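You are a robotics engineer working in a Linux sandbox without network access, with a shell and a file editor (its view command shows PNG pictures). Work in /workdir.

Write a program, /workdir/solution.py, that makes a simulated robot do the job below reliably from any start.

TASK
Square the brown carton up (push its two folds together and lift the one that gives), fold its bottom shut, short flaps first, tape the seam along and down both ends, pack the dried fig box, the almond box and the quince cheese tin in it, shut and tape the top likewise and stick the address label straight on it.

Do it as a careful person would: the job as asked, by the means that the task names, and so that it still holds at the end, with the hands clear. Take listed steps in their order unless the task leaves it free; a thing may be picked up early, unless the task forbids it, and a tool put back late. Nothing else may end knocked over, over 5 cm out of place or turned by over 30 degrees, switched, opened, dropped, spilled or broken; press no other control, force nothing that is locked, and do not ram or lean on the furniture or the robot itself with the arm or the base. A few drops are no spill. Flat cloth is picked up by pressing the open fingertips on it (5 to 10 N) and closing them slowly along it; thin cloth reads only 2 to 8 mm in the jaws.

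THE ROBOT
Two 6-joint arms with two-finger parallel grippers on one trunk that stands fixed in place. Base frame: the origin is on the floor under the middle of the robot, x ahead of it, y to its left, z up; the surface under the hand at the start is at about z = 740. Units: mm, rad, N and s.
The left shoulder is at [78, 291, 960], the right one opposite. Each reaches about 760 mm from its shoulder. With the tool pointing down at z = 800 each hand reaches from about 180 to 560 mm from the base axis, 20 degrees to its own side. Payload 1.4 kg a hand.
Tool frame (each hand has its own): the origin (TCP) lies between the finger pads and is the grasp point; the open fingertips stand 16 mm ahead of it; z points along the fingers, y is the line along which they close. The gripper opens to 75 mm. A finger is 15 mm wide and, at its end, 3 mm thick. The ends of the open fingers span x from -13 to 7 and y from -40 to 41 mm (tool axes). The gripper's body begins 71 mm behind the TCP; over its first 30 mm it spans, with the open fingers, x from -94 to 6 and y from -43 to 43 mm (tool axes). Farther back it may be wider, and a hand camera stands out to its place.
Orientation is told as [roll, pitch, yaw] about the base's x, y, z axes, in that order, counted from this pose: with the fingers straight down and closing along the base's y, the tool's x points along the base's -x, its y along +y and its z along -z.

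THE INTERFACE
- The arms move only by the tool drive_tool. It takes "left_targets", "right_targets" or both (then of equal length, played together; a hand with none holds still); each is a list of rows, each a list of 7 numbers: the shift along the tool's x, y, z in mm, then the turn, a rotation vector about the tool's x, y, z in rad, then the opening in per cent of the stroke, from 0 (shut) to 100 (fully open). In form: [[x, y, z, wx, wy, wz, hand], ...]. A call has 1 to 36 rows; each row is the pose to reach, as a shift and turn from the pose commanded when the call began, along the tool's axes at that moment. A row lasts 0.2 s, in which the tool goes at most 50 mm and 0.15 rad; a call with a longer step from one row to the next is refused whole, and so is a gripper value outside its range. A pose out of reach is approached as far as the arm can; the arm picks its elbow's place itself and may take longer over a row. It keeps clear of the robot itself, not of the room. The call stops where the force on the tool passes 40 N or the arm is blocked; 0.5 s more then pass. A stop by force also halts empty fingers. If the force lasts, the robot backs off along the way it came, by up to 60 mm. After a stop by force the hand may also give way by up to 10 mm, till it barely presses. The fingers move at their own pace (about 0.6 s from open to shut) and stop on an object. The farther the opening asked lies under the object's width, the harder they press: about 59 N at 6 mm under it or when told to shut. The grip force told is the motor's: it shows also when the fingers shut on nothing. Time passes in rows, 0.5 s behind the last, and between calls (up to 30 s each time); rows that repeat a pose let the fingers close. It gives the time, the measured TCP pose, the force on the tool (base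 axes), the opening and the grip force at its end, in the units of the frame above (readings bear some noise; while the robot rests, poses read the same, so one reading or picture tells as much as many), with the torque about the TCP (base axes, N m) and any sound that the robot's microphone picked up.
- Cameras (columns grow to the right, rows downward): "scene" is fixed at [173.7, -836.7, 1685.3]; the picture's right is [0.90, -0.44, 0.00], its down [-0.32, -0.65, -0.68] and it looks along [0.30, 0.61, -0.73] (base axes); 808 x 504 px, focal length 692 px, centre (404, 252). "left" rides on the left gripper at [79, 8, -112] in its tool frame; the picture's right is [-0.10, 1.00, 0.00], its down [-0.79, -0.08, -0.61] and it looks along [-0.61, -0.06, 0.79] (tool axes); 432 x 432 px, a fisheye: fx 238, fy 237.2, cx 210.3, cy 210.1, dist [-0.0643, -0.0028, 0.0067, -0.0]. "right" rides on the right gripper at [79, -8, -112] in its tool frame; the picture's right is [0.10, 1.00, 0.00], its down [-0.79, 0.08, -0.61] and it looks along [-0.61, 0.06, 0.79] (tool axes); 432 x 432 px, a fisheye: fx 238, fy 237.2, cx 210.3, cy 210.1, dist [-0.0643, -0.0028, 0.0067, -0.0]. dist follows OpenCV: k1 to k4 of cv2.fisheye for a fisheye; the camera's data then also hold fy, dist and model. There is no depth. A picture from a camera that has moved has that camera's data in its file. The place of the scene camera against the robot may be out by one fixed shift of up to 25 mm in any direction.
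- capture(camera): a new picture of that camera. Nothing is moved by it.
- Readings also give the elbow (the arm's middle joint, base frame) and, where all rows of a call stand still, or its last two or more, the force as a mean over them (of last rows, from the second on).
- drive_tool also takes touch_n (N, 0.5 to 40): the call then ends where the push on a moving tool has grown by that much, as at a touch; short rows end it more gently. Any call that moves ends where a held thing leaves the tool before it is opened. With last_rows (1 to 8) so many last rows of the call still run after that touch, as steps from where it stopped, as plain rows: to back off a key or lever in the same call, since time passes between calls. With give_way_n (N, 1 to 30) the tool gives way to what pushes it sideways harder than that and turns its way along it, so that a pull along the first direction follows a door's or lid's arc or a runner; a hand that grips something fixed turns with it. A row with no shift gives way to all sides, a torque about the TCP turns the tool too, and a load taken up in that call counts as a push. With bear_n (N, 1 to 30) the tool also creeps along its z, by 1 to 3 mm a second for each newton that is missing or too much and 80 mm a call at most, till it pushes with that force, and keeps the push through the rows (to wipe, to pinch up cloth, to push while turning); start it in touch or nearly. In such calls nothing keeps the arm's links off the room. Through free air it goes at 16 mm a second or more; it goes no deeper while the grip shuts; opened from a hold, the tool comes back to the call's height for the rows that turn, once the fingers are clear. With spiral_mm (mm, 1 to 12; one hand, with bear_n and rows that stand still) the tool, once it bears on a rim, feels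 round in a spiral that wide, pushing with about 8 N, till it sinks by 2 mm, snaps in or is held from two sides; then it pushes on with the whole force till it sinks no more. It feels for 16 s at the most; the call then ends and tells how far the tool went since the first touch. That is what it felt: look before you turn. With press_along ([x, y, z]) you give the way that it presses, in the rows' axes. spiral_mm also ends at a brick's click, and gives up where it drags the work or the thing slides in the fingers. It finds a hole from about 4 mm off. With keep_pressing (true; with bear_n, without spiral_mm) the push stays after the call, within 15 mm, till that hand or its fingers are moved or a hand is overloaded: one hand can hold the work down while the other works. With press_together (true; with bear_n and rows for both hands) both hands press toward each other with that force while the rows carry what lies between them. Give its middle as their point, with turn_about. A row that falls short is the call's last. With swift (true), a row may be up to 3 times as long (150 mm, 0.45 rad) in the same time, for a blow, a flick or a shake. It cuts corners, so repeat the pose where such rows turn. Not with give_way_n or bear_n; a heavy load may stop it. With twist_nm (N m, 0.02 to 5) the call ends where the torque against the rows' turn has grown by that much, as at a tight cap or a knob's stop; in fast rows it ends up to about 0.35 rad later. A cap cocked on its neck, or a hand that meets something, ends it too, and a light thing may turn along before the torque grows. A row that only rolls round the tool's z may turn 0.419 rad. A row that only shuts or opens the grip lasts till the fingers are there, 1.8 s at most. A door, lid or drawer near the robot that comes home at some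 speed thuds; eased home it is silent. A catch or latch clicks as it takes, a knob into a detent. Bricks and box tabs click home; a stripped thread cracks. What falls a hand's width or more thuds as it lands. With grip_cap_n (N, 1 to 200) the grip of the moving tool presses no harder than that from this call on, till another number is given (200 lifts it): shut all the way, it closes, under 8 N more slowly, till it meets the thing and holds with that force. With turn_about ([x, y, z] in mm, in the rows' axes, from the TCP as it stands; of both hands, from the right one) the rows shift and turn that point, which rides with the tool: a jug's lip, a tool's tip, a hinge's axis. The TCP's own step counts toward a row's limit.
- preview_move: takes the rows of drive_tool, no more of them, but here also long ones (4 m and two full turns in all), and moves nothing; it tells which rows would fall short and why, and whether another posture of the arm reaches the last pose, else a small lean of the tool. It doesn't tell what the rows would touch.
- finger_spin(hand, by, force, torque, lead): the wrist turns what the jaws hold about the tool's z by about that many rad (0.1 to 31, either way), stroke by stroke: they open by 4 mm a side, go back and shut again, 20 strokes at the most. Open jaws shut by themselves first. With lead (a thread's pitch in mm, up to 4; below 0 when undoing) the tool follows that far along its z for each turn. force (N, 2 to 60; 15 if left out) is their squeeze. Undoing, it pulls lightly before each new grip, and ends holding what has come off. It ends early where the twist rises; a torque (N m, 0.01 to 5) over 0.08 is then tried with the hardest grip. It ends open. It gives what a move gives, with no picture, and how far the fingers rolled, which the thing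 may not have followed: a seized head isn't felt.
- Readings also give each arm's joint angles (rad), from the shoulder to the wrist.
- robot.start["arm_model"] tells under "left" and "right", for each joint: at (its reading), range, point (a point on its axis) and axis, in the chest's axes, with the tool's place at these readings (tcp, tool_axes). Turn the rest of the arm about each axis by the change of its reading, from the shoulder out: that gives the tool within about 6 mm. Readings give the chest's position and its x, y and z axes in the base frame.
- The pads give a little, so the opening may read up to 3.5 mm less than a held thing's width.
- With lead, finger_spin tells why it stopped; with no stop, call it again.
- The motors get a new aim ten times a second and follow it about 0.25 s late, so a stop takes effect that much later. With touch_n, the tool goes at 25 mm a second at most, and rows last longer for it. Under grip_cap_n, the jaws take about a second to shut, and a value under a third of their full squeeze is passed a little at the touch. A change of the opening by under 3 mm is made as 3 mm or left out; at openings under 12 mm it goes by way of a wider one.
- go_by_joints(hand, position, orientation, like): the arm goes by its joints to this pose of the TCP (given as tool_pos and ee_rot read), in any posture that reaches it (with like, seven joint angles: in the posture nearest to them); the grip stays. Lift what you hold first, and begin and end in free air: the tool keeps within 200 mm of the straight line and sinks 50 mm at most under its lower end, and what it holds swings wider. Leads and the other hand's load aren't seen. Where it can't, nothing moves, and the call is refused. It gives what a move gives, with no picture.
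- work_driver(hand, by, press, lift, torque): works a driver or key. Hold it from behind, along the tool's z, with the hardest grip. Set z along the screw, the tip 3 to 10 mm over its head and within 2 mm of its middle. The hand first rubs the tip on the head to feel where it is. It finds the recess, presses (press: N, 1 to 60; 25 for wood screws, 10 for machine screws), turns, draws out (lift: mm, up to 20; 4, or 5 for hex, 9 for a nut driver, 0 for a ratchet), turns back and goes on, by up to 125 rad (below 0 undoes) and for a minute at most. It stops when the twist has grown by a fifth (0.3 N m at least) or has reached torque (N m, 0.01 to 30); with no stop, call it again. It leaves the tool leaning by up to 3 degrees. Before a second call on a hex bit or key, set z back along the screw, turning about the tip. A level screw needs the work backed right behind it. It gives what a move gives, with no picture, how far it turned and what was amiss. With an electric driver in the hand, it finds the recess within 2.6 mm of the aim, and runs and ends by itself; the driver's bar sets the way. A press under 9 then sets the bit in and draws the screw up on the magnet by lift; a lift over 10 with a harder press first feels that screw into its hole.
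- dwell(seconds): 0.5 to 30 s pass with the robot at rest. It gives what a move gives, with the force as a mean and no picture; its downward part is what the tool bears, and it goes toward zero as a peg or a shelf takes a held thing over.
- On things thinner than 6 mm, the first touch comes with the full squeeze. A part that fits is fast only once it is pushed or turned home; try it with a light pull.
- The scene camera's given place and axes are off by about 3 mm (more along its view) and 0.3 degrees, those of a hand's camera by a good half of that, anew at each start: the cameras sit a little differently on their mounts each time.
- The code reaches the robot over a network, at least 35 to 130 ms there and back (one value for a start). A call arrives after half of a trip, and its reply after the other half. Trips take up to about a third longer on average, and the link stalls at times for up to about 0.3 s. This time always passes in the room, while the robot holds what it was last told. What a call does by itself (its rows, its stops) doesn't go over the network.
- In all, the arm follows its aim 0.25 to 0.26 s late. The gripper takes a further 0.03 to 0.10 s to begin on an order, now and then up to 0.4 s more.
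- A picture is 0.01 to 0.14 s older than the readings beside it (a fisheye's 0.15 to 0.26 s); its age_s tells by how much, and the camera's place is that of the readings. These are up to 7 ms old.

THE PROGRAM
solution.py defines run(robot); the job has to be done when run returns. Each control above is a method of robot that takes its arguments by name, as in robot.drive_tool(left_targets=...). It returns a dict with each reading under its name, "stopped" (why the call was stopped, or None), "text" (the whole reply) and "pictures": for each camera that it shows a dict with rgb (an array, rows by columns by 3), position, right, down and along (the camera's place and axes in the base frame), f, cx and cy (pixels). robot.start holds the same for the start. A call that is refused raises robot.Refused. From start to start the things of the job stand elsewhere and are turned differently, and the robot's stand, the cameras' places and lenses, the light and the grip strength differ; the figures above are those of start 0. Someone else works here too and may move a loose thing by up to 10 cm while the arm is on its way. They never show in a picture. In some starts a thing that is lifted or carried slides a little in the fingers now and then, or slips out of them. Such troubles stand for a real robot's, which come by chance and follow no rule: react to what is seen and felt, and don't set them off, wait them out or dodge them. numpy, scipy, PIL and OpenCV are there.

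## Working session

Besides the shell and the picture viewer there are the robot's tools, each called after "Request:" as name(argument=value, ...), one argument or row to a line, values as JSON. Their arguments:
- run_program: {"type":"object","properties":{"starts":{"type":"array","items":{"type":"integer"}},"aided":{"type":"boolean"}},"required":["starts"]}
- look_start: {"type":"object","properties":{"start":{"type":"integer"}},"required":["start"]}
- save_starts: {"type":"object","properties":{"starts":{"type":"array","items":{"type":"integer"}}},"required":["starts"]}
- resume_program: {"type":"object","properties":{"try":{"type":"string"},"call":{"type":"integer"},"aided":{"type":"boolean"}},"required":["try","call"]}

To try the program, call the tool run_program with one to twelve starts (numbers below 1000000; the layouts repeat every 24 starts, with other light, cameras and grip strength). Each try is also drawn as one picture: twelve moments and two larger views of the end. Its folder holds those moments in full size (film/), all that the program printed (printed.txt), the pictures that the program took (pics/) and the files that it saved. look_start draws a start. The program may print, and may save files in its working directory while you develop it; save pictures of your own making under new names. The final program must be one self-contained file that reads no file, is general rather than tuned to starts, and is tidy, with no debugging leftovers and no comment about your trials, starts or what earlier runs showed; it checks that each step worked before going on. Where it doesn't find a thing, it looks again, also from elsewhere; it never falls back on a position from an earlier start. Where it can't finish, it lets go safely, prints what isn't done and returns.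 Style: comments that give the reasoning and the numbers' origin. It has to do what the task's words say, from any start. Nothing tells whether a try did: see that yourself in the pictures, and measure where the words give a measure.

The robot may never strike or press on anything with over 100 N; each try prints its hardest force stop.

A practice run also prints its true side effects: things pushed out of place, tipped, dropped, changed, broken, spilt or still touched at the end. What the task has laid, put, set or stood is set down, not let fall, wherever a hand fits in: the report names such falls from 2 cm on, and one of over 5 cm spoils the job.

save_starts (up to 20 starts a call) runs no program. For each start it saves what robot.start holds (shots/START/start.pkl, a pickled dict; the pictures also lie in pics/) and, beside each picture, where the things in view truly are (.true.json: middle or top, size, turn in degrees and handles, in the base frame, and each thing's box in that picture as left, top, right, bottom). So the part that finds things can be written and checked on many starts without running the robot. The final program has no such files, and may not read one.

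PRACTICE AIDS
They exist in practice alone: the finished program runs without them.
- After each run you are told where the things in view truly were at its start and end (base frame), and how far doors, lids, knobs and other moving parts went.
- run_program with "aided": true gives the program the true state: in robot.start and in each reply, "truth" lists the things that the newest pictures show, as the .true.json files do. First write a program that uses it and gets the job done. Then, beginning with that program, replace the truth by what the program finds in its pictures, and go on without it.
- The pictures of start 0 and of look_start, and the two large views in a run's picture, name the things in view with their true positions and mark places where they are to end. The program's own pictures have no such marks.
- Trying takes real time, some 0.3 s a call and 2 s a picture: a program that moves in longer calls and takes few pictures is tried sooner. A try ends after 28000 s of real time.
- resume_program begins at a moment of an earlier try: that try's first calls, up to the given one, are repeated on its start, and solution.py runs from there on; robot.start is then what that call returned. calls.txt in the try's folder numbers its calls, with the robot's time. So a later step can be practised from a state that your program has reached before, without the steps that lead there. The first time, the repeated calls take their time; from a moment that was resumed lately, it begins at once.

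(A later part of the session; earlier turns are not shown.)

```bash
cd /workdir; cat src/c_model.py src/f_look.py src/i_tape.py
```

```text
# ---------------------------------------------------------------- the carton

# Measured in the pictures: length and width, the board, the flaps, and their creases' heights from the middle.
LONG, SHORT, BOARD, FLAP = 210.0, 150.0, 3.6, 75.0
CREASE = {'near': 55.5, 'left': 52.0, 'far': 55.5, 'right': 52.0}
WALLS = tuple(CREASE)
UP, LOW = 1, -1               # the two ends
SQUARE, FLAT = np.pi / 2, 2 * DEG
LID = 55.5 + BOARD / 2        # from the middle to the outside of the shut long flaps
RIM = 55.5 + FLAP             # from the middle to the edge of the open long flaps


class Carton:
    """Twelve boards. Its axes are the base's when it stands with its long side to the robot; p is its middle.

    skew is the angle at which the far wall has risen over the near one; flaps count inward from open.
    """

    def __init__(self, p, R, skew=SQUARE, flaps=None, taped=()):
        self.p, self.R, self.skew, self.taped = np.array(p, float), R, skew, taped
        self.flaps = dict(flaps or {(e, w): 0.0 for e in (UP, LOW) for w in WALLS})

    def but(self, **change):
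        return Carton(**{**self.__dict__, **change})

    def moved(self, xy, yaw):
        """The same carton elsewhere on the table."""
        return self.but(p=vec(*xy, self.p[2]), R=Rz(yaw - self.yaw) @ self.R)

    def raised(self, skew):
        """The lying carton at another skew, with the wall on the table staying where it is."""
        return self.but(skew=skew, p=self.p + self.wall('near')[0] - self.but(skew=skew).wall('near')[0])

    @property
    def yaw(self):
        return heading(self.R[:, 1]) - np.pi / 2

    def levelled(self):
        """The same carton resting truly on the table, as it does whatever a picture makes it seem."""
        up = self.R[:, abs(self.R[2]).argmax()]
        c = self.but(R=rot(np.cross(up * np.sign(up[2]), Z)) @ self.R)
        return c.but(p=c.p + Z * (TABLE - min(box.corners()[:, 2].min() for box in c.boxes())))

    def place(self, x, y, z):
        return self.p + self.R @ vec(x, y, z)

    def wall(self, name):
        """Middle, direction along it (leftward or away), outward normal and length of a wall."""
        rise = vec(np.sin(self.skew), -np.cos(self.skew), 0)
        sign = 1 if name in ('far', 'left') else -1
        if name in ('near', 'far'):
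            middle, along, out, length = rise * SHORT / 2, Y, X, LONG
        else:
            middle, along, out, length = Y * LONG / 2, rise, np.cross(Z, rise), SHORT
        return self.p + self.R @ (middle + out * BOARD / 2) * sign, self.R @ along, self.R @ out * sign, length

    def on_flap(self, name, angle, radius, lift=0.0, end=UP):
        """A point at this radius from the crease, `lift` off the flap's outer face, with the flap at this angle."""
        middle, _, out, _ = self.wall(name)
        up, c, s = self.R[:, 2] * end, np.cos(angle), np.sin(angle)
        return middle + up * CREASE[name] + (up * c - out * s) * radius + (out * c + up * s) * (lift + BOARD / 2)

    def panels(self):
        """The boards as boxes: first axis away from the carton's middle, second along the wall."""
        boxes = {}
        for name in WALLS:
            middle, along, out, length = self.wall(name)
            boxes[name] = Box(middle, np.column_stack([self.R[:, 2], along, out]), (2 * CREASE[name], length, BOARD))
            for end in (UP, LOW):
                up, c, s = self.R[:, 2] * end, np.cos(self.flaps[end, name]), np.sin(self.flaps[end, name])
                R = np.column_stack([up * c - out * s, along, out * c + up * s])
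                width = FLAP + BOARD * (end in self.taped)       # tape hides the gap between shut flaps
                boxes[end, name] = Box(middle + up * CREASE[name] + R[:, 0] * width / 2, R, (width, length - 6, BOARD))
        return boxes

    def boxes(self, without=()):
        return [box for name, box in self.panels().items() if name not in without]

    def bent(self, name, angle):
        return self.but(flaps={**self.flaps, (UP, name): angle})

    def sealed(self):
        return self.but(flaps={**self.flaps, **{(UP, wall): SQUARE for wall in WALLS}}, taped=tuple({UP, *self.taped}))

    def sprung(self):
        """Long flaps that were pressed flat come to rest at 53 degrees."""
        return self.bent('near', 53 * DEG).bent('far', 53 * DEG).but(taped=tuple(set(self.taped) - {UP}))


def standing(xy, yaw, shut_below):
    """A square carton with its upper end open, on its shut bottom or on the edges of its open flaps."""
    flaps = {(e, w): SQUARE * (e == LOW and shut_below) for e in (UP, LOW) for w in WALLS}
    return Carton(vec(*xy, TABLE + (LID if shut_below else RIM)), Rz(yaw), SQUARE, flaps, (LOW,) * shut_below)


# ---------------------------------------------------------------- looking

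# Postures that see the table's middle with each joint at widely different angles, which tells their errors apart.
# The last one looks at the arm's own side.
SURVEY = np.array([[0.81, 0.85, 0.87, 1.3, 1.89, 0.57], [0.05, -0.24, 2.65, 0.05, 0.96, 1.11],
                   [0.08, 0.9, 1.1, 1.32, 0.95, 1.65], [0.13, 0.53, 1.26, 1.32, 0.96, -1.5],
                   [1.04, 0.29, 2.01, 0.54, 2.02, -1.7], [1.14, 0.45, 1.91, 1.12, 2.49, -0.48],
                   [-0.15, 0.0, 1.75, 1.0, 1.5, 0.0]])
OWNER = {'fig': 'left', 'almond': 'left', 'label': 'left', 'leaflet': 'right', 'tin': 'right', 'gun': 'right'}


def snap(rig, hand, of_held=False):
    """A picture from where the hand is. What the hands hold is masked out, unless the picture is of that."""
    arm, data = rig.arm[hand], rig.robot.capture(camera=hand)['pictures'][hand]
    R = camera_axes(data) @ arm.fixing[1].T
    reading = ik(hand, data['position'] - R @ arm.fixing[0], R)[0] - PLAY * arm.sense
    balls = [(*arm_balls(h, rig.posture(h), rig.opening(h), None if of_held else rig.arm[h].held), rig.arm[h].shift) for h in HANDS]
    return Picture(data, arm, reading, (np.vstack([c + shift for c, _, shift in balls]), np.concatenate([r for _, r, _ in balls])))


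def aim_camera(rig, hand, target, side, distance):
    """Points a hand's camera at the target, from as near to this side and distance as the arm allows."""
    # The fingers fill the lower half of the picture, so the target is put 20 degrees above its middle.
    arm, sight = rig.arm[hand], vec(-np.sin(18 * DEG), 0, np.cos(18 * DEG))
    wish = axes(-unit(side), Z + 0.3 * unit(mount(hand) - target) * vec(1, 1, 0))
    gap = arm.gap if arm.width else OPEN

    def plan(a, b, roll, scale):
        ray = wish @ rot(vec(a, b, 0)) @ Rz(roll)
        R = ray @ axes(sight, X).T
        return [to(target - ray[:, 2] * distance * scale - R @ arm.fixing[0], R, gap)]

    options = [(np.hypot(a, b) / 120 + abs(roll) / 900 + abs(scale - 1), a * DEG, b * DEG, roll * DEG, scale)
               for a, b, roll, scale in product(range(-45, 46, 15), range(-45, 46, 15), range(-180, 180, 45), (1, 0.8, 1.2))]
    rig.travel(hand, *plan(*rig.choose(hand, options, plan, rig.room(), gap, room=25)[1]))
    rig.wait(0.5)


def view(rig, hand, *target):
    aim_camera(rig, hand, *target)
    return snap(rig, hand)


def survey(rig):
    """Calibrates the arms and finds everything. Till then the hands keep above 90 mm and away from the back."""
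    rig.things = {'low': Box((600, 0, TABLE), np.eye(3), (900, 1400, 180)), 'back': Box((900, 0, 800), np.eye(3), (520, 1400, 460))}
    rig.travel('left', to(*fk('left', SURVEY[-1])))
    for aside in (0, 0.2, -0.2):
        pictures = []
        for hand in ('right', 'left'):
            for q in SURVEY:
                rig.travel(hand, to(*rig.arm[hand].pose(q + vec(aside, 0, 0, 0, 0, 0)), OPEN))
                rig.wait(0.5)
                pictures.append(snap(rig, hand))
            rig.arm[hand].wood = np.median([picture.table_colour() for picture in pictures[-len(SURVEY):]], 0)
        rig.carton = calibrate_on_carton(rig.arm, pictures)
        for hand in HANDS:
            rig.arm[hand].aim = rig.at(hand)
        if rig.carton:
            break
    else:
        raise GiveUp('the flat carton was not found')
    rig.table = table_top(pictures)
    found = {name: locate([picture for picture in pictures if picture.hand == OWNER[name]], name) for name in KINDS}
    for name in KINDS:
        found[name] = found[name] or locate([picture for picture in pictures if picture.hand != OWNER[name]], name)
        if not found[name] and name != 'leaflet':
            found[name] = search(rig, OWNER[name], name, vec(480, 300 * SIDE[OWNER[name]], TABLE))
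    found['leaflet'] = found['leaflet'] or rig.things['back']
    rig.things = found


def search(rig, hand, name, near):
    """Looks for a thing from above this place, then over the rest of the table."""
    side = SIDE[hand]
    for target in (near, vec(400, 400 * side, TABLE), vec(620, 300 * side, TABLE), vec(480, 0, TABLE)):
        thing = locate([view(rig, hand, target, vec(-0.3, 0, 1), 290)], name)
        if thing:
            return thing
    raise GiveUp(f'the {name} was not found')


def find(rig, hand, name):
    """Finds a thing anew from where the hand is. The step begins again if it no longer lies as planned for."""
    last = rig.things[name]
    thing = locate([snap(rig, hand)], name, last)
    if not thing:
        way = to(*rig.arm[hand].aim, rig.arm[hand].gap)
        thing = search(rig, hand, name, last.p)
    else:
        way = None
    turn = 0 if name == 'tin' else wrap(thing.yaw - last.yaw, 2 * np.pi if name == 'gun' else np.pi)
    rig.things[name] = thing.at(thing.p, last.yaw + turn)
    if norm(thing.p - last.p) > 20 or abs(turn) > 12 * DEG:
        raise Retry(f'the {name} keeps being moved')
    if way:
        rig.come(hand, way)
    return rig.things[name]


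def look(rig, hand):
    """Finds the carton anew. A flap that is seen face on does not show its angle, so bent flaps take two views.

    A lid that was pressed shut is either held by tape or has sprung open again; the first view, from an end, tells.
    """
    c, sightings, flaps = rig.carton, [], sorted(rig.touched - {'lid'})
    states = [c.sealed(), c.sprung()] if 'lid' in rig.touched else [c]
    for side in (vec(-0.45, 0.8 * SIDE[hand], 0.75), vec(-0.7, 0.1 * SIDE[hand], 1), vec(0, SIDE[hand], 0.7)):
        picture = view(rig, hand, c.p + 20 * Z, side, 360)
        fits = [fit for fit in (carton_in(picture, k, flaps) for k in states) if fit]
        fit = max(fits, key=lambda fit: fit.share) if fits else fallen(picture, c)
        if fit:
            rig.carton = fit.carton
            sightings.append((picture, fit.carton.but(flaps=c.flaps)))
        if len(sightings) > bool(flaps):
            break
    if not sightings:
        raise GiveUp('the carton was not found again')
    for wall in flaps:
        rig.carton = rig.carton.bent(wall, swing(sightings, wall))
    for picture, k in sightings[::-1] if flaps else ():
        rig.carton = refit(picture, k.but(flaps=rig.carton.flaps)).carton
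    rig.touched = set()
    return rig.carton


def fallen(picture, c):
    """The carton in a picture if it has tipped over a long side, or None."""
    spread = [6, 6, 2, 0.012, 0.012, 0.04]
    turned = [c.but(R=c.R @ Ry(turn)).levelled() for turn in (SQUARE, -SQUARE, np.pi)]
    fit = max((search_carton(picture, k, 160, 0.6, 12, spread) for k in turned), key=lambda fit: fit.score)
    return fit if fit.matched > 60 and fit.share > 0.65 else None


def confirm(rig, hand):
    """The last look before a touch, from where the hand is: its camera then errs as its fingertips do.

    The step begins again if the carton no longer stands as planned for.
    """
    before, way = rig.carton, to(*rig.arm[hand].aim, rig.arm[hand].gap)
    fit = carton_near(snap(rig, hand), before)
    c = rig.carton = fit.carton if fit else look(rig, hand)
    if norm(c.p - before.p) > 20 or norm(rotvec(c.R @ before.R.T)) > 8 * DEG:
        raise Retry('the carton keeps being moved')
    if not fit:
        rig.come(hand, way)
    return c


# ---------------------------------------------------------------- the tape gun

# The gun's frame, measured in the pictures: origin in the roll's hub, x to its front, z up as it lies on its side.
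ROLLER, ROLLER_RADIUS = vec(107, -63.5, 0), 12.5
HANDLE_Y, HANDLE_WIDTH = -27.5, 22.0
ROLL = joined(ring(55.1, 25, 90), ring(38.6, 25, 90))
GUN_BALLS = np.array([(28 * np.cos(a), 28 * np.sin(a), 0, 30) for a in np.arange(7) * 2 * np.pi / 7]
                     + [(x, HANDLE_Y, 0, 17) for x in (-70, -100, -125, -150, -175)]
                     + [(x, -52, z, 15) for x in (55, 80, 105) for z in (-14, 14)])


def gun_grip(along, lean, camera):
    """The hand's pose in that frame, across the handle; camera is 1 toward the gun's front and -1 toward its rear."""
    return vec(along, HANDLE_Y, -6), axes(vec(np.sin(lean), 0, -np.cos(lean)), camera * X)


# The wrist only rolls far enough for taping with its camera toward the gun's front, and only reaches a gun that
# points away from the robot with the camera toward its rear. So the gun is parked crosswise and taken anew there.
WORK = gun_grip(-80, -12 * DEG, 1)


def carrying_grip(rig, *places):
    """The grip nearest to the gun's weight that reaches it at these places."""
    options = [((-95 - along) / 100 + lean / 150, gun_grip(along, lean * DEG, -1))
               for along, lean in product((-95, -110, -125), (0, 8, 16, 24, 32, 40))] + [(0.2, WORK)]
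    plan = lambda grip: [way for place in places for way in down_to(place, grip)]
    return rig.choose('right', options, plan, rig.room(['gun']), 50, room=5, other=False)[1][0]


@persistent
def park_gun(rig):
    """Lays the gun at the table's right end."""
    put_back(rig, 'right')
    gun, others = rig.things['gun'], rig.room(['gun'])
    grip, options = carrying_grip(rig, gun), []
    for x, y, turn in product(range(360, 561, 25), range(-660, -449, 25), (70, 85, 100)):
        yaw = heading(vec(x, y, 0) - mount('right')) + turn * DEG
        place = gun.at(vec(x, y, KINDS['gun'].height) - Rz(yaw) @ vec(-90, HANDLE_Y, 0), yaw)
        points = outline([place])
        # It leaves the tin room beside the work zone; only its roll has to be on the table.
        options.append((crowding(points, [WORK_ZONE], 130) + crowding(points, others, 30) + overhang(rig, place.p[None], 80), place))
    place, = rig.choose('right', options, lambda t: down_to(t, grip) + down_to(t, WORK), others, 50, room=5, other=False)[1]
    take(rig, 'right', 'gun', grip)
    put(rig, 'right', place)


@persistent
def return_gun(rig):
    put_back(rig, 'right')
    home = rig.homes['gun']
    take(rig, 'right', 'gun', carrying_grip(rig, rig.things['gun'], home))
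    put(rig, 'right', home)
    find(rig, 'right', 'gun')


def fetch_gun(rig, grip):
    """Takes the gun for taping, and anew if it has slid more than 15 mm along its handle."""
    arm = rig.arm['right']
    if arm.holding and norm(arm.grip[0] - grip[0]) > 15:
        put_back(rig, 'right')
    if not arm.holding:
        if rig.choose('right', [(0,)], lambda: down_to(rig.things['gun'], grip), rig.room(['gun']), 50, 5, False)[0] < 0.3:
            park_gun(rig)
        take(rig, 'right', 'gun', grip)


END, TAIL = LONG / 2 + BOARD, 55      # from the middle to the outside of an end wall; the roller's way down it


def roller_at(c, grip, place, tilt, push=NOTHING, turn=NOTHING):
    """The roller's middle at this place (along, across, above) from the lid's middle; tilt leans the handle ahead."""
    middle, S = seam(c)
    front = -Z * np.cos(tilt) - S[0] * np.sin(tilt)
    G = rot(turn) @ np.column_stack([front, np.cross(S[1], front), S[1]])
    return to(middle + place @ S + G @ (grip[0] - ROLLER), G @ grip[1], None, push @ S)


def hold_beside(rig, path):
    """The shut left hand presses on the near long flap, out of the way of the right arm along this path."""
    middle, (along, across, _) = seam(rig.carton)

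    def way(at, back, aside, roll, height=0.0, down=0.0):
        return tip_at(middle + along * at + across * 58 + Z * height, rot(vec(aside, back, 0)) @ Rz(roll) @ DOWN,
                      TIP_END, 0, -down * Z)

    # The tips grip on the lid at leans of up to 32 degrees.
    options = [(np.hypot(back, aside) / 150 + abs(at) / 600, at, back * DEG, aside * DEG, roll * DEG)
               for at, back, aside, roll in product((-35, -10, 15, 40), (-30, -24, -16, -8, 0), (-28, -20, -10, 0), range(-150, 91, 30))
               if np.hypot(back, aside) < 33]
    rig.arm['left'].spot = TIP_END
    how = rig.choose('left', options, lambda *o: [way(*o, 25), way(*o, -2, 12)], [], 0, room=18, other=path)[1]
    rig.come('left', way(*how, 25))
    rig.move('left', way(*how, 0), speed=6)
    rig.move('left', way(*how, -2, 12), hold=1)


def lift_left(rig):
    """The left hand lets go of the lid and waits high up, above the right arm's way."""
    rig.move('left', to(push=NOTHING), to(rig.arm['left'].aim[0] + 35 * Z), speed=10)
    rig.travel('left', to(vec(330, 440, 1280), axes(vec(1, 0.3, -0.3), -Z)))


class Roller:
    """Drives the gun's roller over the carton, and corrects the soft arm in the directions in which it is free."""

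    def __init__(self, rig):
        self.rig, self.arm = rig, rig.arm['right']
        self.shift, self.turn = np.zeros(3), np.zeros(3)

    def ways(self, *stages, wall=False):
        """A stage is (along, above, tilt, push along, push up). Tape only sticks while the roller lies within 5
        degrees of flat on the card, so on the walls it follows the carton's skew."""
        turn = self.turn + Z * (self.rig.carton.skew - SQUARE) * wall
        return [roller_at(self.rig.carton, self.arm.grip, vec(t, 0, z) + self.shift, tilt, vec(ahead, 0, up), turn)
                for t, z, tilt, ahead, up in stages]

    def roll(self, free, *stages, speed=5):
        """Returns where the roller got to."""
        rig, wall = self.rig, not free[0]
        rig.move('right', *self.ways(*stages, wall=wall), speed=speed, turn=0.06, hold=1)
        rig.check_grip('right', 'gun')
        middle, S = seam(rig.carton)
        place = S @ (rig.point('right', self.arm.spot) - middle)
        self.shift = np.clip(self.shift - 0.8 * (place - vec(stages[-1][0], 0, stages[-1][1])) * free, -12, 12)
        self.turn = np.clip(0.3 * self.turn - 0.7 * (rotvec(rig.at('right')[1] @ self.arm.aim[1].T)), -0.08, 0.08)
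        return place


def left_wall(tilt):
    """The stages that bound the roller's way over the left edge and down the wall."""
    r = ROLLER_RADIUS
    return [(END - 14, r, tilt, 1, -5), (END + r + 5, 0, tilt, 0, 0), (END + r - 8, -TAIL, tilt, -4.5, 0),
            (END + r + 18, -TAIL, tilt, 0, 0)]


def lay_tape(rig):
    """Rolls the tape up the right wall, along the seam and down the left wall, and tears it off there."""
    roller, r = Roller(rig), ROLLER_RADIUS
    roll, on_wall, on_lid, on_edge = roller.roll, (0, 1, 1), (1, 1, 0), (0, 1, 0)
    roll(on_wall, (-END - r - 12, -TAIL, 0, 0, 0), speed=10)
    roll(on_wall, (-END - r - 4, -TAIL, 0, 0, 0))
    # The tape takes hold from 3.5 N on. Under a push the readings put the roller 4 mm and 1 mm a newton too far.
    pressed = (-END - r + 9, -TAIL, 0, 5.5, 0)
    roll(on_wall, (-END - r + 2, -TAIL, 0, 0, 0), pressed, pressed, (-END - r + 9, -30, 0, 5.5, 0.7))
    roll(on_wall, (-END - r + 8, -12, 0, 4.5, 0.7))
    # It creeps over the edge with little push, or it would jump ahead by 12 mm for each newton.
    corner = roll(on_wall, (-END - r + 6, -4, 0, 2, 0.7))[0]
    for k in range(8):
        place = roll(on_edge, (corner + 4 * k, min(3 + 4 * k, r + 2), 0, 1.8, 0.3))
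        if place[0] > corner + r + 3:
            break
    roller.shift[2] = 0
    roll(on_lid, (place[0] + 3, r, 0, 1.3, -2.5))
    for t in (35, 55, 80):
        roll(on_lid, (t - END, r, 0, 1, -6))
    lift_left(rig)            # 55 mm of tape hold the flaps
    # The more the gun is tilted at the left wall, the lower the right arm passes under the left, and the nearer the stand.
    steep, = rig.choose('right', [((85 - tilt) / 40, tilt * DEG) for tilt in range(70, 86, 3)],
                        lambda tilt: roller.ways(*left_wall(tilt), wall=True), list(rig.things.values()), HANDLE_WIDTH, 12, False)[1]
    for t, share, down in ((0, 0.2, 6), (35, 0.45, 6), (65, 0.7, 5.5), (END - 14, 1, 5)):
        roll(on_lid, (t, r, share * steep, 1, -down))
    hold_beside(rig, roller.ways(*left_wall(steep), wall=True))
    height = roll(on_lid, (END - 8, r, steep, 1, -2))[2]
    for k in range(8):
        if roll(on_edge, (END - 2 + 5 * k, height - min(2 * k, 8), steep, 1, -1.5))[2] < height - 12:
            break
    for z, push in ((-8, 0.5), (-22, 1.5), (-30, 4), (-TAIL, 4.5)):
        roll(on_wall, (END + r - 3 - push, z, steep, -push, -0.3))
    roll(NOTHING, (END + r + 12, -TAIL, steep, 0, 0))
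    lift_left(rig)
    # With the gun tilted back the tape runs over the blade, and tears once 100 mm of it are free.
    for out, z in ((15, -TAIL + 10), (50, -10), (60, 40), (60, 70)):
        roll(NOTHING, (END + r + out, z, 35 * DEG, 0, 0), speed=12)


def taping_grip(rig):
    """The grip that leaves the arm most room on the roller's way, and its share of the margins.

    At the left wall the arm is nearly straight, and each degree that the gun is turned takes 8 mm of its reach.
    A hand that leans toward the gun's front gains reach there, and loses it at the right wall.
    """
    r, arm = ROLLER_RADIUS, rig.arm['right']
    stages = [(-END - r - 40, -TAIL, 0, 0, 0), (-END - r + 9, -TAIL, 0, 5.5, 0), *left_wall(78 * DEG)[1:]]

    def plan(grip):
        carry(rig, 'right', 'gun', grip)
        return [roller_at(rig.carton, grip, vec(t, 0, z), tilt, vec(ahead, 0, up), Z * turn)
                for t, z, tilt, ahead, up in stages for turn in (0, rig.carton.skew - SQUARE - 2 * DEG)]

    options = [(abs(lean + 8) / 50, gun_grip(-80, lean * DEG, 1)) for lean in range(-14, 7, 2)]
    rig.arm['right'] = copy(arm)          # a stand-in that takes each grip in turn
    best = rig.choose('right', options, plan, list(rig.things.values()), HANDLE_WIDTH, room=10, other=False)
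    rig.arm['right'] = arm
    return best


@persistent
def tape(rig, place):
    if taping_grip(rig)[0] < 0.6:
        put_back(rig, 'right')
        (shift_open if rig.carton.flaps[UP, 'far'] < 70 * DEG else slide)(rig, place, 10)
    fetch_gun(rig, *taping_grip(rig)[1])
    rig.travel('right', *Roller(rig).ways((-END - ROLLER_RADIUS - 45, -TAIL, 0, 0, 0)))
    hold_shut(rig)
    rig.come('right', *Roller(rig).ways((-END - ROLLER_RADIUS - 30, -TAIL, 0, 0, 0)))
    measure_grip(rig, 'right')
    if norm(rig.arm['right'].grip[0] - WORK[0]) > 15:
        raise Retry('the gun slides in the hand')
    lay_tape(rig)


@persistent
def lay_down(rig, hand):
    put_back(rig, hand)


@persistent
def taped(rig):
    """Whether tape lies on both flaps all along the seam and 35 mm down each end.

    Its log(red / blue) exceeds that of the card beside it by 0.5 to 2, but from one side glare may wash it out.
    """
    if UP not in look(rig, 'right').taped:
        return False
    spots = [(t, 0) for t in range(-90, 91, 10)] + [(end * END, -z) for end in (-1, 1) for z in range(15, 36, 5)]
    covered = np.zeros((2, len(spots)), bool)
    for hand, end in (('right', -1), ('left', 1), ('left', 0)):
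        if not covered.all():
            middle, S = seam(rig.carton)
            rig.rest(OTHER[hand])
            picture = view(rig, hand, middle + S[0] * end * 80, vec(end, 1 - abs(end), 0.9) @ S, 260)
            middle, S = seam(refit(picture, rig.carton).carton)
            points = middle + np.array(spots) @ S[::2]
            orange = cv2.GaussianBlur(picture.redness + picture.yellowness, (0, 0), 1.2)
            at = lambda off: orange[picture.pixels(picture.project(points + off * S[1]))]
            facing = np.array([z == 0 or t * end > 0 for t, z in spots]) & picture.shows(points)
            covered |= [facing & (at(off) > (at(52) + at(-52)) / 2 + 0.25) for off in (-8, 8)]
    return covered.all()


def fold_flaps(rig, place):
    for wall in ('right', 'left'):
        fold_short(rig, wall, place)
    for wall in ('far', 'near'):
        fold_long(rig, wall, place)


def seal(rig, place):
    """Tapes the seam, with a second strip over the first where that has not held all the way."""
    for _ in range(4):
        tape(rig, place)
        lay_down(rig, 'right')
        if taped(rig):
            return
    raise GiveUp('the tape does not stick')
```

```bash
cd /workdir; cat src/g_start.py src/m_job.py
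```

```text
# ---------------------------------------------------------------- making room

# The carton is worked on in the middle, where both hands reach; nothing loose stays here.
WORK_ZONE = Box((480, -75, TABLE), np.eye(3), (400, 490, 400))


def outline(boxes):
    return np.vstack([box_shape([box])[0][::3] for box in boxes])


def crowding(points, boxes, room):
    """0 if the points keep this far off all boxes, 1 if they touch one, and more if they lie in it."""
    return max(0.0, 1 - min(box.distance(points).min() for box in boxes) / room)


def overhang(rig, points, margin):
    return max(0.0, 1 + rig.table.distance(points).max() / margin)


def grip_on(size, pitch, off, tilt=0.0):
    """The hand's pose in the frame of a box or tin: across its width, with the tips 16 mm below its top."""
    R = Rx(tilt) @ axes(vec(np.sin(pitch), 0, -np.cos(pitch)), X)
    return vec(off, 0, size[2] / 2 - 16) - R @ TIP, R


def on_thing(thing, grip, above=0.0, gap=None):
    return to(thing.p + thing.R @ grip[0] + Z * above, thing.R @ grip[1], gap)


def down_to(thing, grip):
    return [on_thing(thing, grip, 70), on_thing(thing, grip)]


def carry(rig, hand, name, grip):
    """Tells the arm what it holds: its width, its weight, and balls that cover it."""
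    arm, inside = rig.arm[hand], lambda p: (p - grip[0]) @ grip[1]
    if name == 'gun':
        balls, arm.width, arm.load, arm.spot = GUN_BALLS, HANDLE_WIDTH, (4.3, inside(vec(0, -15, 0))), inside(ROLLER)
    else:
        x, y, r = GOODS[name] / 2
        balls = np.array([(a, b, 0, r + 2) for a in np.linspace(r - x, x - r, 4) for b in (r - y, y - r)])
        arm.width, arm.load = 2 * y, (1.5, inside(NOTHING))
    arm.holding, arm.grip, arm.held = name, grip, np.c_[inside(balls[:, :3]), balls[:, 3]]


def measure_grip(rig, hand):
    """Sees how the held thing lies in the hand now: between flat jaws it can slide two ways and pivot."""
    arm = rig.arm[hand]
    name, (place, turn) = arm.holding, arm.grip
    rig.check_grip(hand, name)
    colour, shape = ('brown', ROLL) if name == 'gun' else (KINDS[name].colour, KINDS[name].shape)
    picture = snap(rig, hand, True)
    p, R = arm.pose(picture.reading + arm.offset)

    def seen(x):
        own = R @ rot(vec(0, x[3], 0)) @ turn.T
        return placed(shape, p + R @ x[:3] - own @ place, own)

    fits = [refine(picture, colour, seen, (slide, 0, 0, 0), (6, 1.5, 3, 0.08), 12) for slide in (0, -12, 12, -24, 24)]
    fit = max(fits, key=lambda fit: fit.score)
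    if fit.share > 0.7 and fit.matched > 15:
        turn = turn @ rot(vec(0, -fit.x[3], 0))
        carry(rig, hand, name, (place - turn @ fit.x[:3], turn))
    return fit


def opening_for(name):
    return 50 if name == 'gun' else OPEN


def take(rig, hand, name, grip):
    """Lifts a thing off the table. The card boxes and the tin get half the grip that the gun needs."""
    rig.rest(OTHER[hand])
    rig.come(hand, on_thing(rig.things[name], grip, 70, opening_for(name)))
    thing = find(rig, hand, name)
    rig.move(hand, on_thing(thing, grip, 45), on_thing(thing, grip), speed=12, hold=1)
    rig.grip(hand, 0, 200 if name == 'gun' else 30)
    carry(rig, hand, name, grip)
    try:
        rig.check_grip(hand, name)
    except Retry:
        rig.arm[hand].empty()
        rig.grip(hand, opening_for(name))
        rig.move(hand, on_thing(thing, grip, 70), speed=12)
        raise
    rig.homes.setdefault(name, thing)
    rig.move(hand, on_thing(thing, grip, 40), speed=10, hold=1)
    rig.check_grip(hand, name)


def put(rig, hand, thing):
    """Sets the held thing down where `thing` says. The arm takes off its weight before the fingers open."""
    rig.come(hand, on_thing(thing, rig.arm[hand].grip, 40))
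    measure_grip(rig, hand)
    grip = rig.arm[hand].grip
    rig.move(hand, on_thing(thing, grip, 25), on_thing(thing, grip, 1), speed=7)
    rig.arm[hand].empty()
    rig.move(hand, to(), hold=1)
    rig.grip(hand, opening_for(thing.name))
    rig.things[thing.name] = thing
    rig.move(hand, on_thing(thing, grip, 70), speed=20)


def put_back(rig, hand):
    """Empties a hand that trouble has left holding something."""
    if rig.arm[hand].holding in rig.things:
        put(rig, hand, rig.things[rig.arm[hand].holding])


def both_ends(thing):
    """A box looks the same from both ends, a tin from all sides."""
    return [thing.at(thing.p, thing.yaw + turn * DEG) for turn in range(0, 360, 20 if thing.name == 'tin' else 180)]


@persistent
def set_aside(rig, name, keep_out):
    """Moves one of the goods, unless it lies outside these boxes and so that the hand can take it for packing."""
    hand, size, packing = OWNER[name], GOODS[name], packing_grip(name)
    put_back(rig, hand)
    others, now = rig.room([name]), rig.things[name]
    fixed = [box for key, box in rig.things.items() if key != name]

    def cost(thing):
        points = outline([thing])
        return crowding(points, keep_out, 20) + crowding(points, fixed, 45) / 2 + overhang(rig, points, 15)

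    if cost(now) < 0.3 and rig.choose(hand, [(0, t) for t in both_ends(now)], lambda t: down_to(t, packing), others, OPEN,
                                      other=False)[0] > 0.7:
        return
    options = [(abs(pitch) / 150 + abs(off) / 200 + abs(tilt) / 40, thing, grip_on(size, pitch * DEG, off, tilt * DEG))
               for thing, pitch, off, tilt in product(both_ends(now), (0, -15, 15, -30), (0, -20, 20), (0, -10, 10))
               if name != 'tin' or not (off or tilt)]
    rig.things[name], grip = rig.choose(hand, options, down_to, others, OPEN, other=False)[1]
    options = []
    for x, y, turn in product(range(290, 541, 25), range(210, 621, 25), (-60, -30, 0, 30, 60)):
        p = vec(x, y * SIDE[hand], KINDS[name].height)
        thing = now.at(p, heading(mount(hand) - p) + turn * DEG)
        options.append((cost(thing) + norm(p - now.p) / 3000 + abs(turn) / 1000, thing))
    place, = rig.choose(hand, options, lambda t: down_to(t, packing) + down_to(t, grip), others, OPEN, other=False)[1]
    take(rig, hand, name, grip)
    put(rig, hand, place)


# ---------------------------------------------------------------- squaring the carton up

def flat_room(c):
    """The room that squaring takes: the carton flat, and with its left wall rising and leaning over."""
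    return [box for skew in (FLAT, SQUARE, 135 * DEG) for box in c.raised(skew).boxes()]


def flat_place(rig):
    """Where the flat carton is squared: its flaps' edge on the table, in reach of both hands, off the fixed things."""
    fixed = [rig.things[name] for name in ('label', 'leaflet', 'gun')]
    points = outline(flat_room(lying_flat((0, 0), 0)))[::2]

    def cost(x, y):
        moved = points + vec(x, y, 0)
        return (crowding(moved, fixed, 30) + overhang(rig, moved[moved[:, 2] < TABLE + 5], 12)
                + np.hypot(x - 470, y + 120) / 400)

    return vec(*min(product(range(430, 511, 10), range(-180, -79, 10)), key=lambda xy: cost(*xy))), 0.0


def sliding_way(rig, place):
    """The carton's middle and yaw on its way to a place, by a bend that keeps it off the fixed things."""
    c, fixed = rig.carton, [rig.things[name] for name in ('label', 'leaflet', 'gun')]
    rim = (outline(c.boxes())[::2] - c.p) @ Rz(c.yaw)

    def poses(bend):
        return [(c.p + vec(*place[0] - c.p[:2], 0) * t + bend * np.sin(np.pi * t), c.yaw + wrap(place[1] - c.yaw) * t)
                for t in np.linspace(0, 1, 7)]

    def cost(bend):
        return norm(bend) / 200 + sum(crowding(p + rim @ Rz(yaw).T, fixed, 20) for p, yaw in poses(bend))

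    return poses(min((vec(x, y, 0) for x, y in product((0, -20, -40, -60), (0, -30, 30))), key=cost))


@persistent
def drag(rig, place):
    """Slides the flat or shut carton with one open hand on it: the tips grip three times as well as the table does."""
    def ways(spot, roll, lean, *stages):
        R = Rz(roll) @ DOWN @ Ry(-lean)
        return [tip_at(p + Rz(yaw) @ spot + Z * height, Rz(yaw) @ R, TIP, OPEN, push) for (p, yaw), height, push in stages]

    flat = rig.carton.skew < 30 * DEG
    spots = ([vec(x, y, BOARD + SHORT / 2 * np.sin(FLAT)) for x, y in product((0, -45, 45), (-25, -75))] if flat else
             [vec(0, y, LID) for y in (-25, 25)])
    # The carton stays some 4 degrees behind the hand's turn.
    beyond = lambda: (place[0], place[1] + np.clip(wrap(place[1] - rig.carton.yaw), -4 * DEG, 4 * DEG))
    path = sliding_way(rig, beyond())
    options = [(norm(spot[:2] - (0, -25)) / 400 + lean / 100, spot, roll * DEG, lean * DEG)
               for spot, roll, lean in product(spots, range(-180, 180, 30), (0, 12, 24))]
    plan = lambda *o: ways(*o, (path[0], 60, None), (path[-1], 60, None), *[(pose, 0, -10 * Z) for pose in path[::2]])
    plans = {h: rig.choose(h, options, plan, list(rig.things.values()), OPEN, other=False) for h in HANDS}
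    hand = 'right' if plans['right'][0] > plans['left'][0] - 0.2 else 'left'
    how = plans[hand][1]
    put_back(rig, hand)
    rig.rest(OTHER[hand])
    rig.come(hand, *ways(*how, (path[0], 60, None)))
    confirm(rig, hand)
    path = sliding_way(rig, beyond())
    rig.move(hand, *ways(*how, (path[0], 10, None)), speed=15)
    rig.move(hand, *ways(*how, (path[0], 0, None), (path[0], -1, -10 * Z)), speed=4)
    # The table's friction, 0.27 of the 13 N on it, is pushed for in advance: the soft wrist would trail by 15 mm.
    drags = [(b, -1, -10 * Z + 3 * (b[0] - a[0]) / max(norm(b[0] - a[0]), 8)) for a, b in zip(path, path[1:])]
    rig.move(hand, *ways(*how, *drags), speed=8, turn=0.05, hold=1)
    rig.carton = rig.carton.moved(*place)
    rig.move(hand, *ways(*how, (path[-1], 0, NOTHING), (path[-1], 60, None)), speed=15, hold=1)
    look(rig, hand)


def stands_at(c, place, within):
    """Whether the carton is within so many mm of the place, and a quarter as many degrees."""
    return norm(c.p[:2] - place[0]) < within and abs(wrap(c.yaw - place[1])) < within * 0.25 * DEG


def slide(rig, place, within):
    for _ in range(3):
        if not stands_at(rig.carton, place, within):
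            drag(rig, place)


@persistent
def square(rig):
    """Opens the flat carton. Its creases are too stiff for a push between the folds alone, so the left hand pins the
    lower layer while the right one lifts the fold that gives and pushes it toward the other.

    The walls spring back by 55 degrees, so they are taken to their stop at 135.
    """
    def frame():
        """Origin on the lower wall's inner face, at the fold that stays; x away, y left, z up."""
        c = rig.carton
        A = c.R @ Ry(SQUARE)
        return c.wall('near')[0] + A @ vec(0, LONG / 2, BOARD / 2), A

    # The long flap below stands out 3.5 mm beyond the short one on it. The shut tips' far corner goes onto that lip.
    corner, heel = vec(-3, 2.5, 16), vec(-3, -14.5, 16)

    def pin(ahead, height, lean, push=None):
        p, A = frame()
        R = A @ axes(vec(np.sin(lean), 0, -np.cos(lean)), Y)
        return tip_at(p + A @ vec(ahead - RIM, -120, height), R, corner, 0, None if push is None else A @ push)

    def fold(angle, radius, out, push, lean, swing):
        """The fingers, 25 mm apart, take the fold between them and swing so that the camera passes the left hand."""
        (p, A), late = frame(), np.clip(angle / (60 * DEG) - 1, 0, 1)
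        R = A @ Rz(20 * DEG * late + swing) @ Rx(lean) @ Rz(-25 * DEG * late) @ DOWN
        outward = vec(0, -np.cos(angle), np.sin(angle))
        return tip_at(p + A @ (vec(-110, -LONG, -out) + radius * outward), R, heel, 25, -push * A @ outward)

    # While the fold lies low it would slip off the slanting finger, but for the push toward the other fold.
    first = rig.carton.skew - FLAT
    arc = [(a, 141 if a < 100 * DEG else 136, 3.5, np.interp(a / DEG, [20, 55], [3.5, 0]))
           for a in np.arange(first + 5 * DEG, 137 * DEG, 5 * DEG)]
    things = list(rig.things.values())
    rig.arm['left'].spot, rig.arm['right'].spot = corner, heel
    lean, = rig.choose('left', [(abs(a - 40) / 50, a * DEG) for a in (30, 35, 40, 45)],
                       lambda a: [pin(0, 50, a), pin(0, 12, a, -14 * Z)], things, 0, room=5, other=False)[1]
    options = [(abs(a - 35) / 50 + abs(b) / 60, a * DEG, b * DEG) for a, b in product((25, 35, 45), range(-20, 21, 10))]
    how = rig.choose('right', options, lambda *o: [fold(first, 162, -8, 0, *o)] + [fold(*a, *o) for a in arc[2::4]],
                     things, 25, other=[pin(4, 0, lean, -14 * Z)])[1]
    rig.come('right', fold(first, 162, -70, 0, *how))
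    confirm(rig, 'right')
    rig.move('right', fold(first, 162, -8, 0, *how), speed=12)
    seen = rig.carton
    rig.come('left', pin(-8, 40, lean))
    confirm(rig, 'left')
    # The tips come in level with the upper layer's edge and go 3 mm too far: they or the carton give way.
    rig.move('left', pin(-8, 4.5, lean), speed=8)
    rig.settle('left')
    rig.move('left', pin(6.5, 4.5, lean), speed=3, hold=1)
    rig.move('left', pin(5, 0, lean), pin(4, -0.5, lean, vec(2, 0, -14)), speed=2, hold=1)
    rig.carton = seen
    rig.move('right', fold(first, 158, 5.5, 0, *how), fold(first, 143, 5.5, 0, *how), fold(first, 141, 5, 3.5, *how), speed=3, hold=1)
    rig.move('right', *[fold(*a, *how) for a in arc[:7]], speed=4)
    rig.move('right', *[fold(*a, *how) for a in arc[6:]], speed=8, hold=2)
    rig.wait(30)              # a crease that is held bent springs back less
    rig.move('right', *[fold(a * DEG, 136, 3.5, 0, *how) for a in range(130, 80, -5)], speed=10)
    A = frame()[1]
    rig.shift('right', A @ vec(0, -15, 50), speed=12)
    rig.carton = seen.raised(80 * DEG)
    rig.move('left', to(push=NOTHING), to(rig.arm['left'].aim[0] + A @ vec(-8, 0, 55)), speed=12, hold=1)
    for hand in HANDS:
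        rig.arm[hand].spot = TIP
    if look(rig, 'right').skew < 62 * DEG:
        raise Retry('the carton does not stay square')


@persistent
def stand_up(rig, xy, yaw):
    """Lifts the lying carton by its upper long flap and stands it on its other end. The flap hardly bends."""
    goal = standing(xy, yaw, False).but(skew=rig.carton.skew)

    def ways(side, tilt, lean, off):
        # A level hand is too near the shoulder, so it comes slanting down and the carton tips up into the grip.
        c = rig.carton
        start, end = (flap_hold(k, 'far', side, -3 * DEG, lean, off) for k in (c, goal))
        R0 = flap_hold(c, 'far', side, -tilt, lean, off)[1]
        corners = (np.vstack([box.corners() for box in c.boxes()]) - start[0]) @ start[1]
        path = [to(start[0] + c.R[:, 2] * 48, R0, 50), to(start[0], R0), to(start[0] + 8 * Z, R0), to(start[0] + 58 * Z, R0)]
        for t in np.linspace(0, 1, 9)[1:]:
            p, R = start[0] + (end[0] - start[0]) * t, R0 @ rot(rotvec(R0.T @ end[1]) * t)
            path.append(to(vec(*p[:2], TABLE + 28 - (corners @ R[2]).min()), R))
        return path + [end, flap_hold(goal, 'far', side, 0, lean, off)]

    options = lambda hand: [(abs(tilt - 22) / 60 + abs(lean - 52) / 100 + abs(off - 40) / 300, SIDE[hand], tilt * DEG, lean * DEG, off)
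                            for tilt, lean, off in product((20, 25, 30, 35), range(40, 77, 6), (10, 40, 70))]
    plans = {h: rig.choose(h, options(h), ways, list(rig.things.values()), 50, other=False) for h in HANDS}
    hand = max(HANDS, key=lambda h: plans[h][0])
    how = plans[hand][1]
    rig.arm[hand].spot = NOTHING
    rig.rest(OTHER[hand])
    rig.come(hand, ways(*how)[0])
    confirm(rig, hand)
    path = ways(*how)
    rig.move(hand, path[1], speed=10)
    grip_flap(rig, hand, to(path[2][0], gap=0))
    rig.move(hand, *path[3:-2], speed=12, turn=0.08, hold=1)
    rig.carton = goal
    rig.move(hand, *path[-2:], speed=5, turn=0.06, hold=1)
    leave_flap(rig, hand)
    look(rig, hand)


def open_carton(rig):
    """Clears the middle of the table, brings the flat carton there, squares it up and stands it bottom up."""
    park_gun(rig)
    place = flat_place(rig)
    swept = [Box(p, Rz(yaw), (2 * RIM + 30, LONG + SHORT + 30, 200)) for p, yaw in sliding_way(rig, place)]
    fold = Box(vec(*place[0] - (110, 185), TABLE), np.eye(3), (120, 90, 200))       # where the right hand comes down
    for name in sorted(GOODS, key=lambda name: -abs(rig.things[name].p[1])):
        set_aside(rig, name, swept + [WORK_ZONE, fold])
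    slide(rig, place, 18)
    square(rig)
    stand_up(rig, *BOTTOM)


# ---------------------------------------------------------------- the job

# The carton's places (x, y and yaw), chosen for the arms' reach.
BOTTOM = vec(452, -94), 5 * DEG
LEFT_PACKS = vec(425, 20), -14 * DEG
TOP = vec(461, -110), 4.5 * DEG

STEPS = [('find the things', survey),
         ('square the carton up', open_carton),
         ('fold its bottom shut', fold_flaps, BOTTOM),
         ('tape the bottom', seal, BOTTOM),
         ('turn the carton over', turn_over),
         ('pack the fig box', pack, 'fig', LEFT_PACKS),
         ('pack the almond box', pack, 'almond', LEFT_PACKS),
         ('pack the tin', pack, 'tin', TOP),
         ('fold the top shut', fold_flaps, TOP),
         ('tape the top', seal, TOP),
         ('stick the label on', stick_label)]


@persistent
def clear_hands(rig):
    """Sets down what the hands still hold, and takes them away from the work."""
    for hand in HANDS:
        put_back(rig, hand)
        rig.arm[hand].empty()
    rig.rest(*HANDS)


def attempt(rig, step, *args):
    """Whether a step worked. If not, it says why and frees the hands."""
    try:
        step(rig, *args)
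        return True
    except (GiveUp, rig.robot.Refused) as trouble:
        print(f'Stopped: {trouble}.')
    for hand in HANDS:
        with suppress(GiveUp, rig.robot.Refused):
            rig.back_off(hand)
    return False


def run(robot):
    cv2.setNumThreads(1)
    rig, undone = Rig(robot), []
    for what, step, *args in STEPS:
        if undone or not attempt(rig, step, *args):
            undone.append(what)
    if undone:
        attempt(rig, clear_hands)
    if 'gun' in rig.homes and not attempt(rig, return_gun):
        undone.append('put the tape gun back')
    if not attempt(rig, clear_hands):
        undone.append('clear the hands')
    print('Not done: ' + '; '.join(undone) if undone else 'The parcel is packed, taped and labelled.')
```

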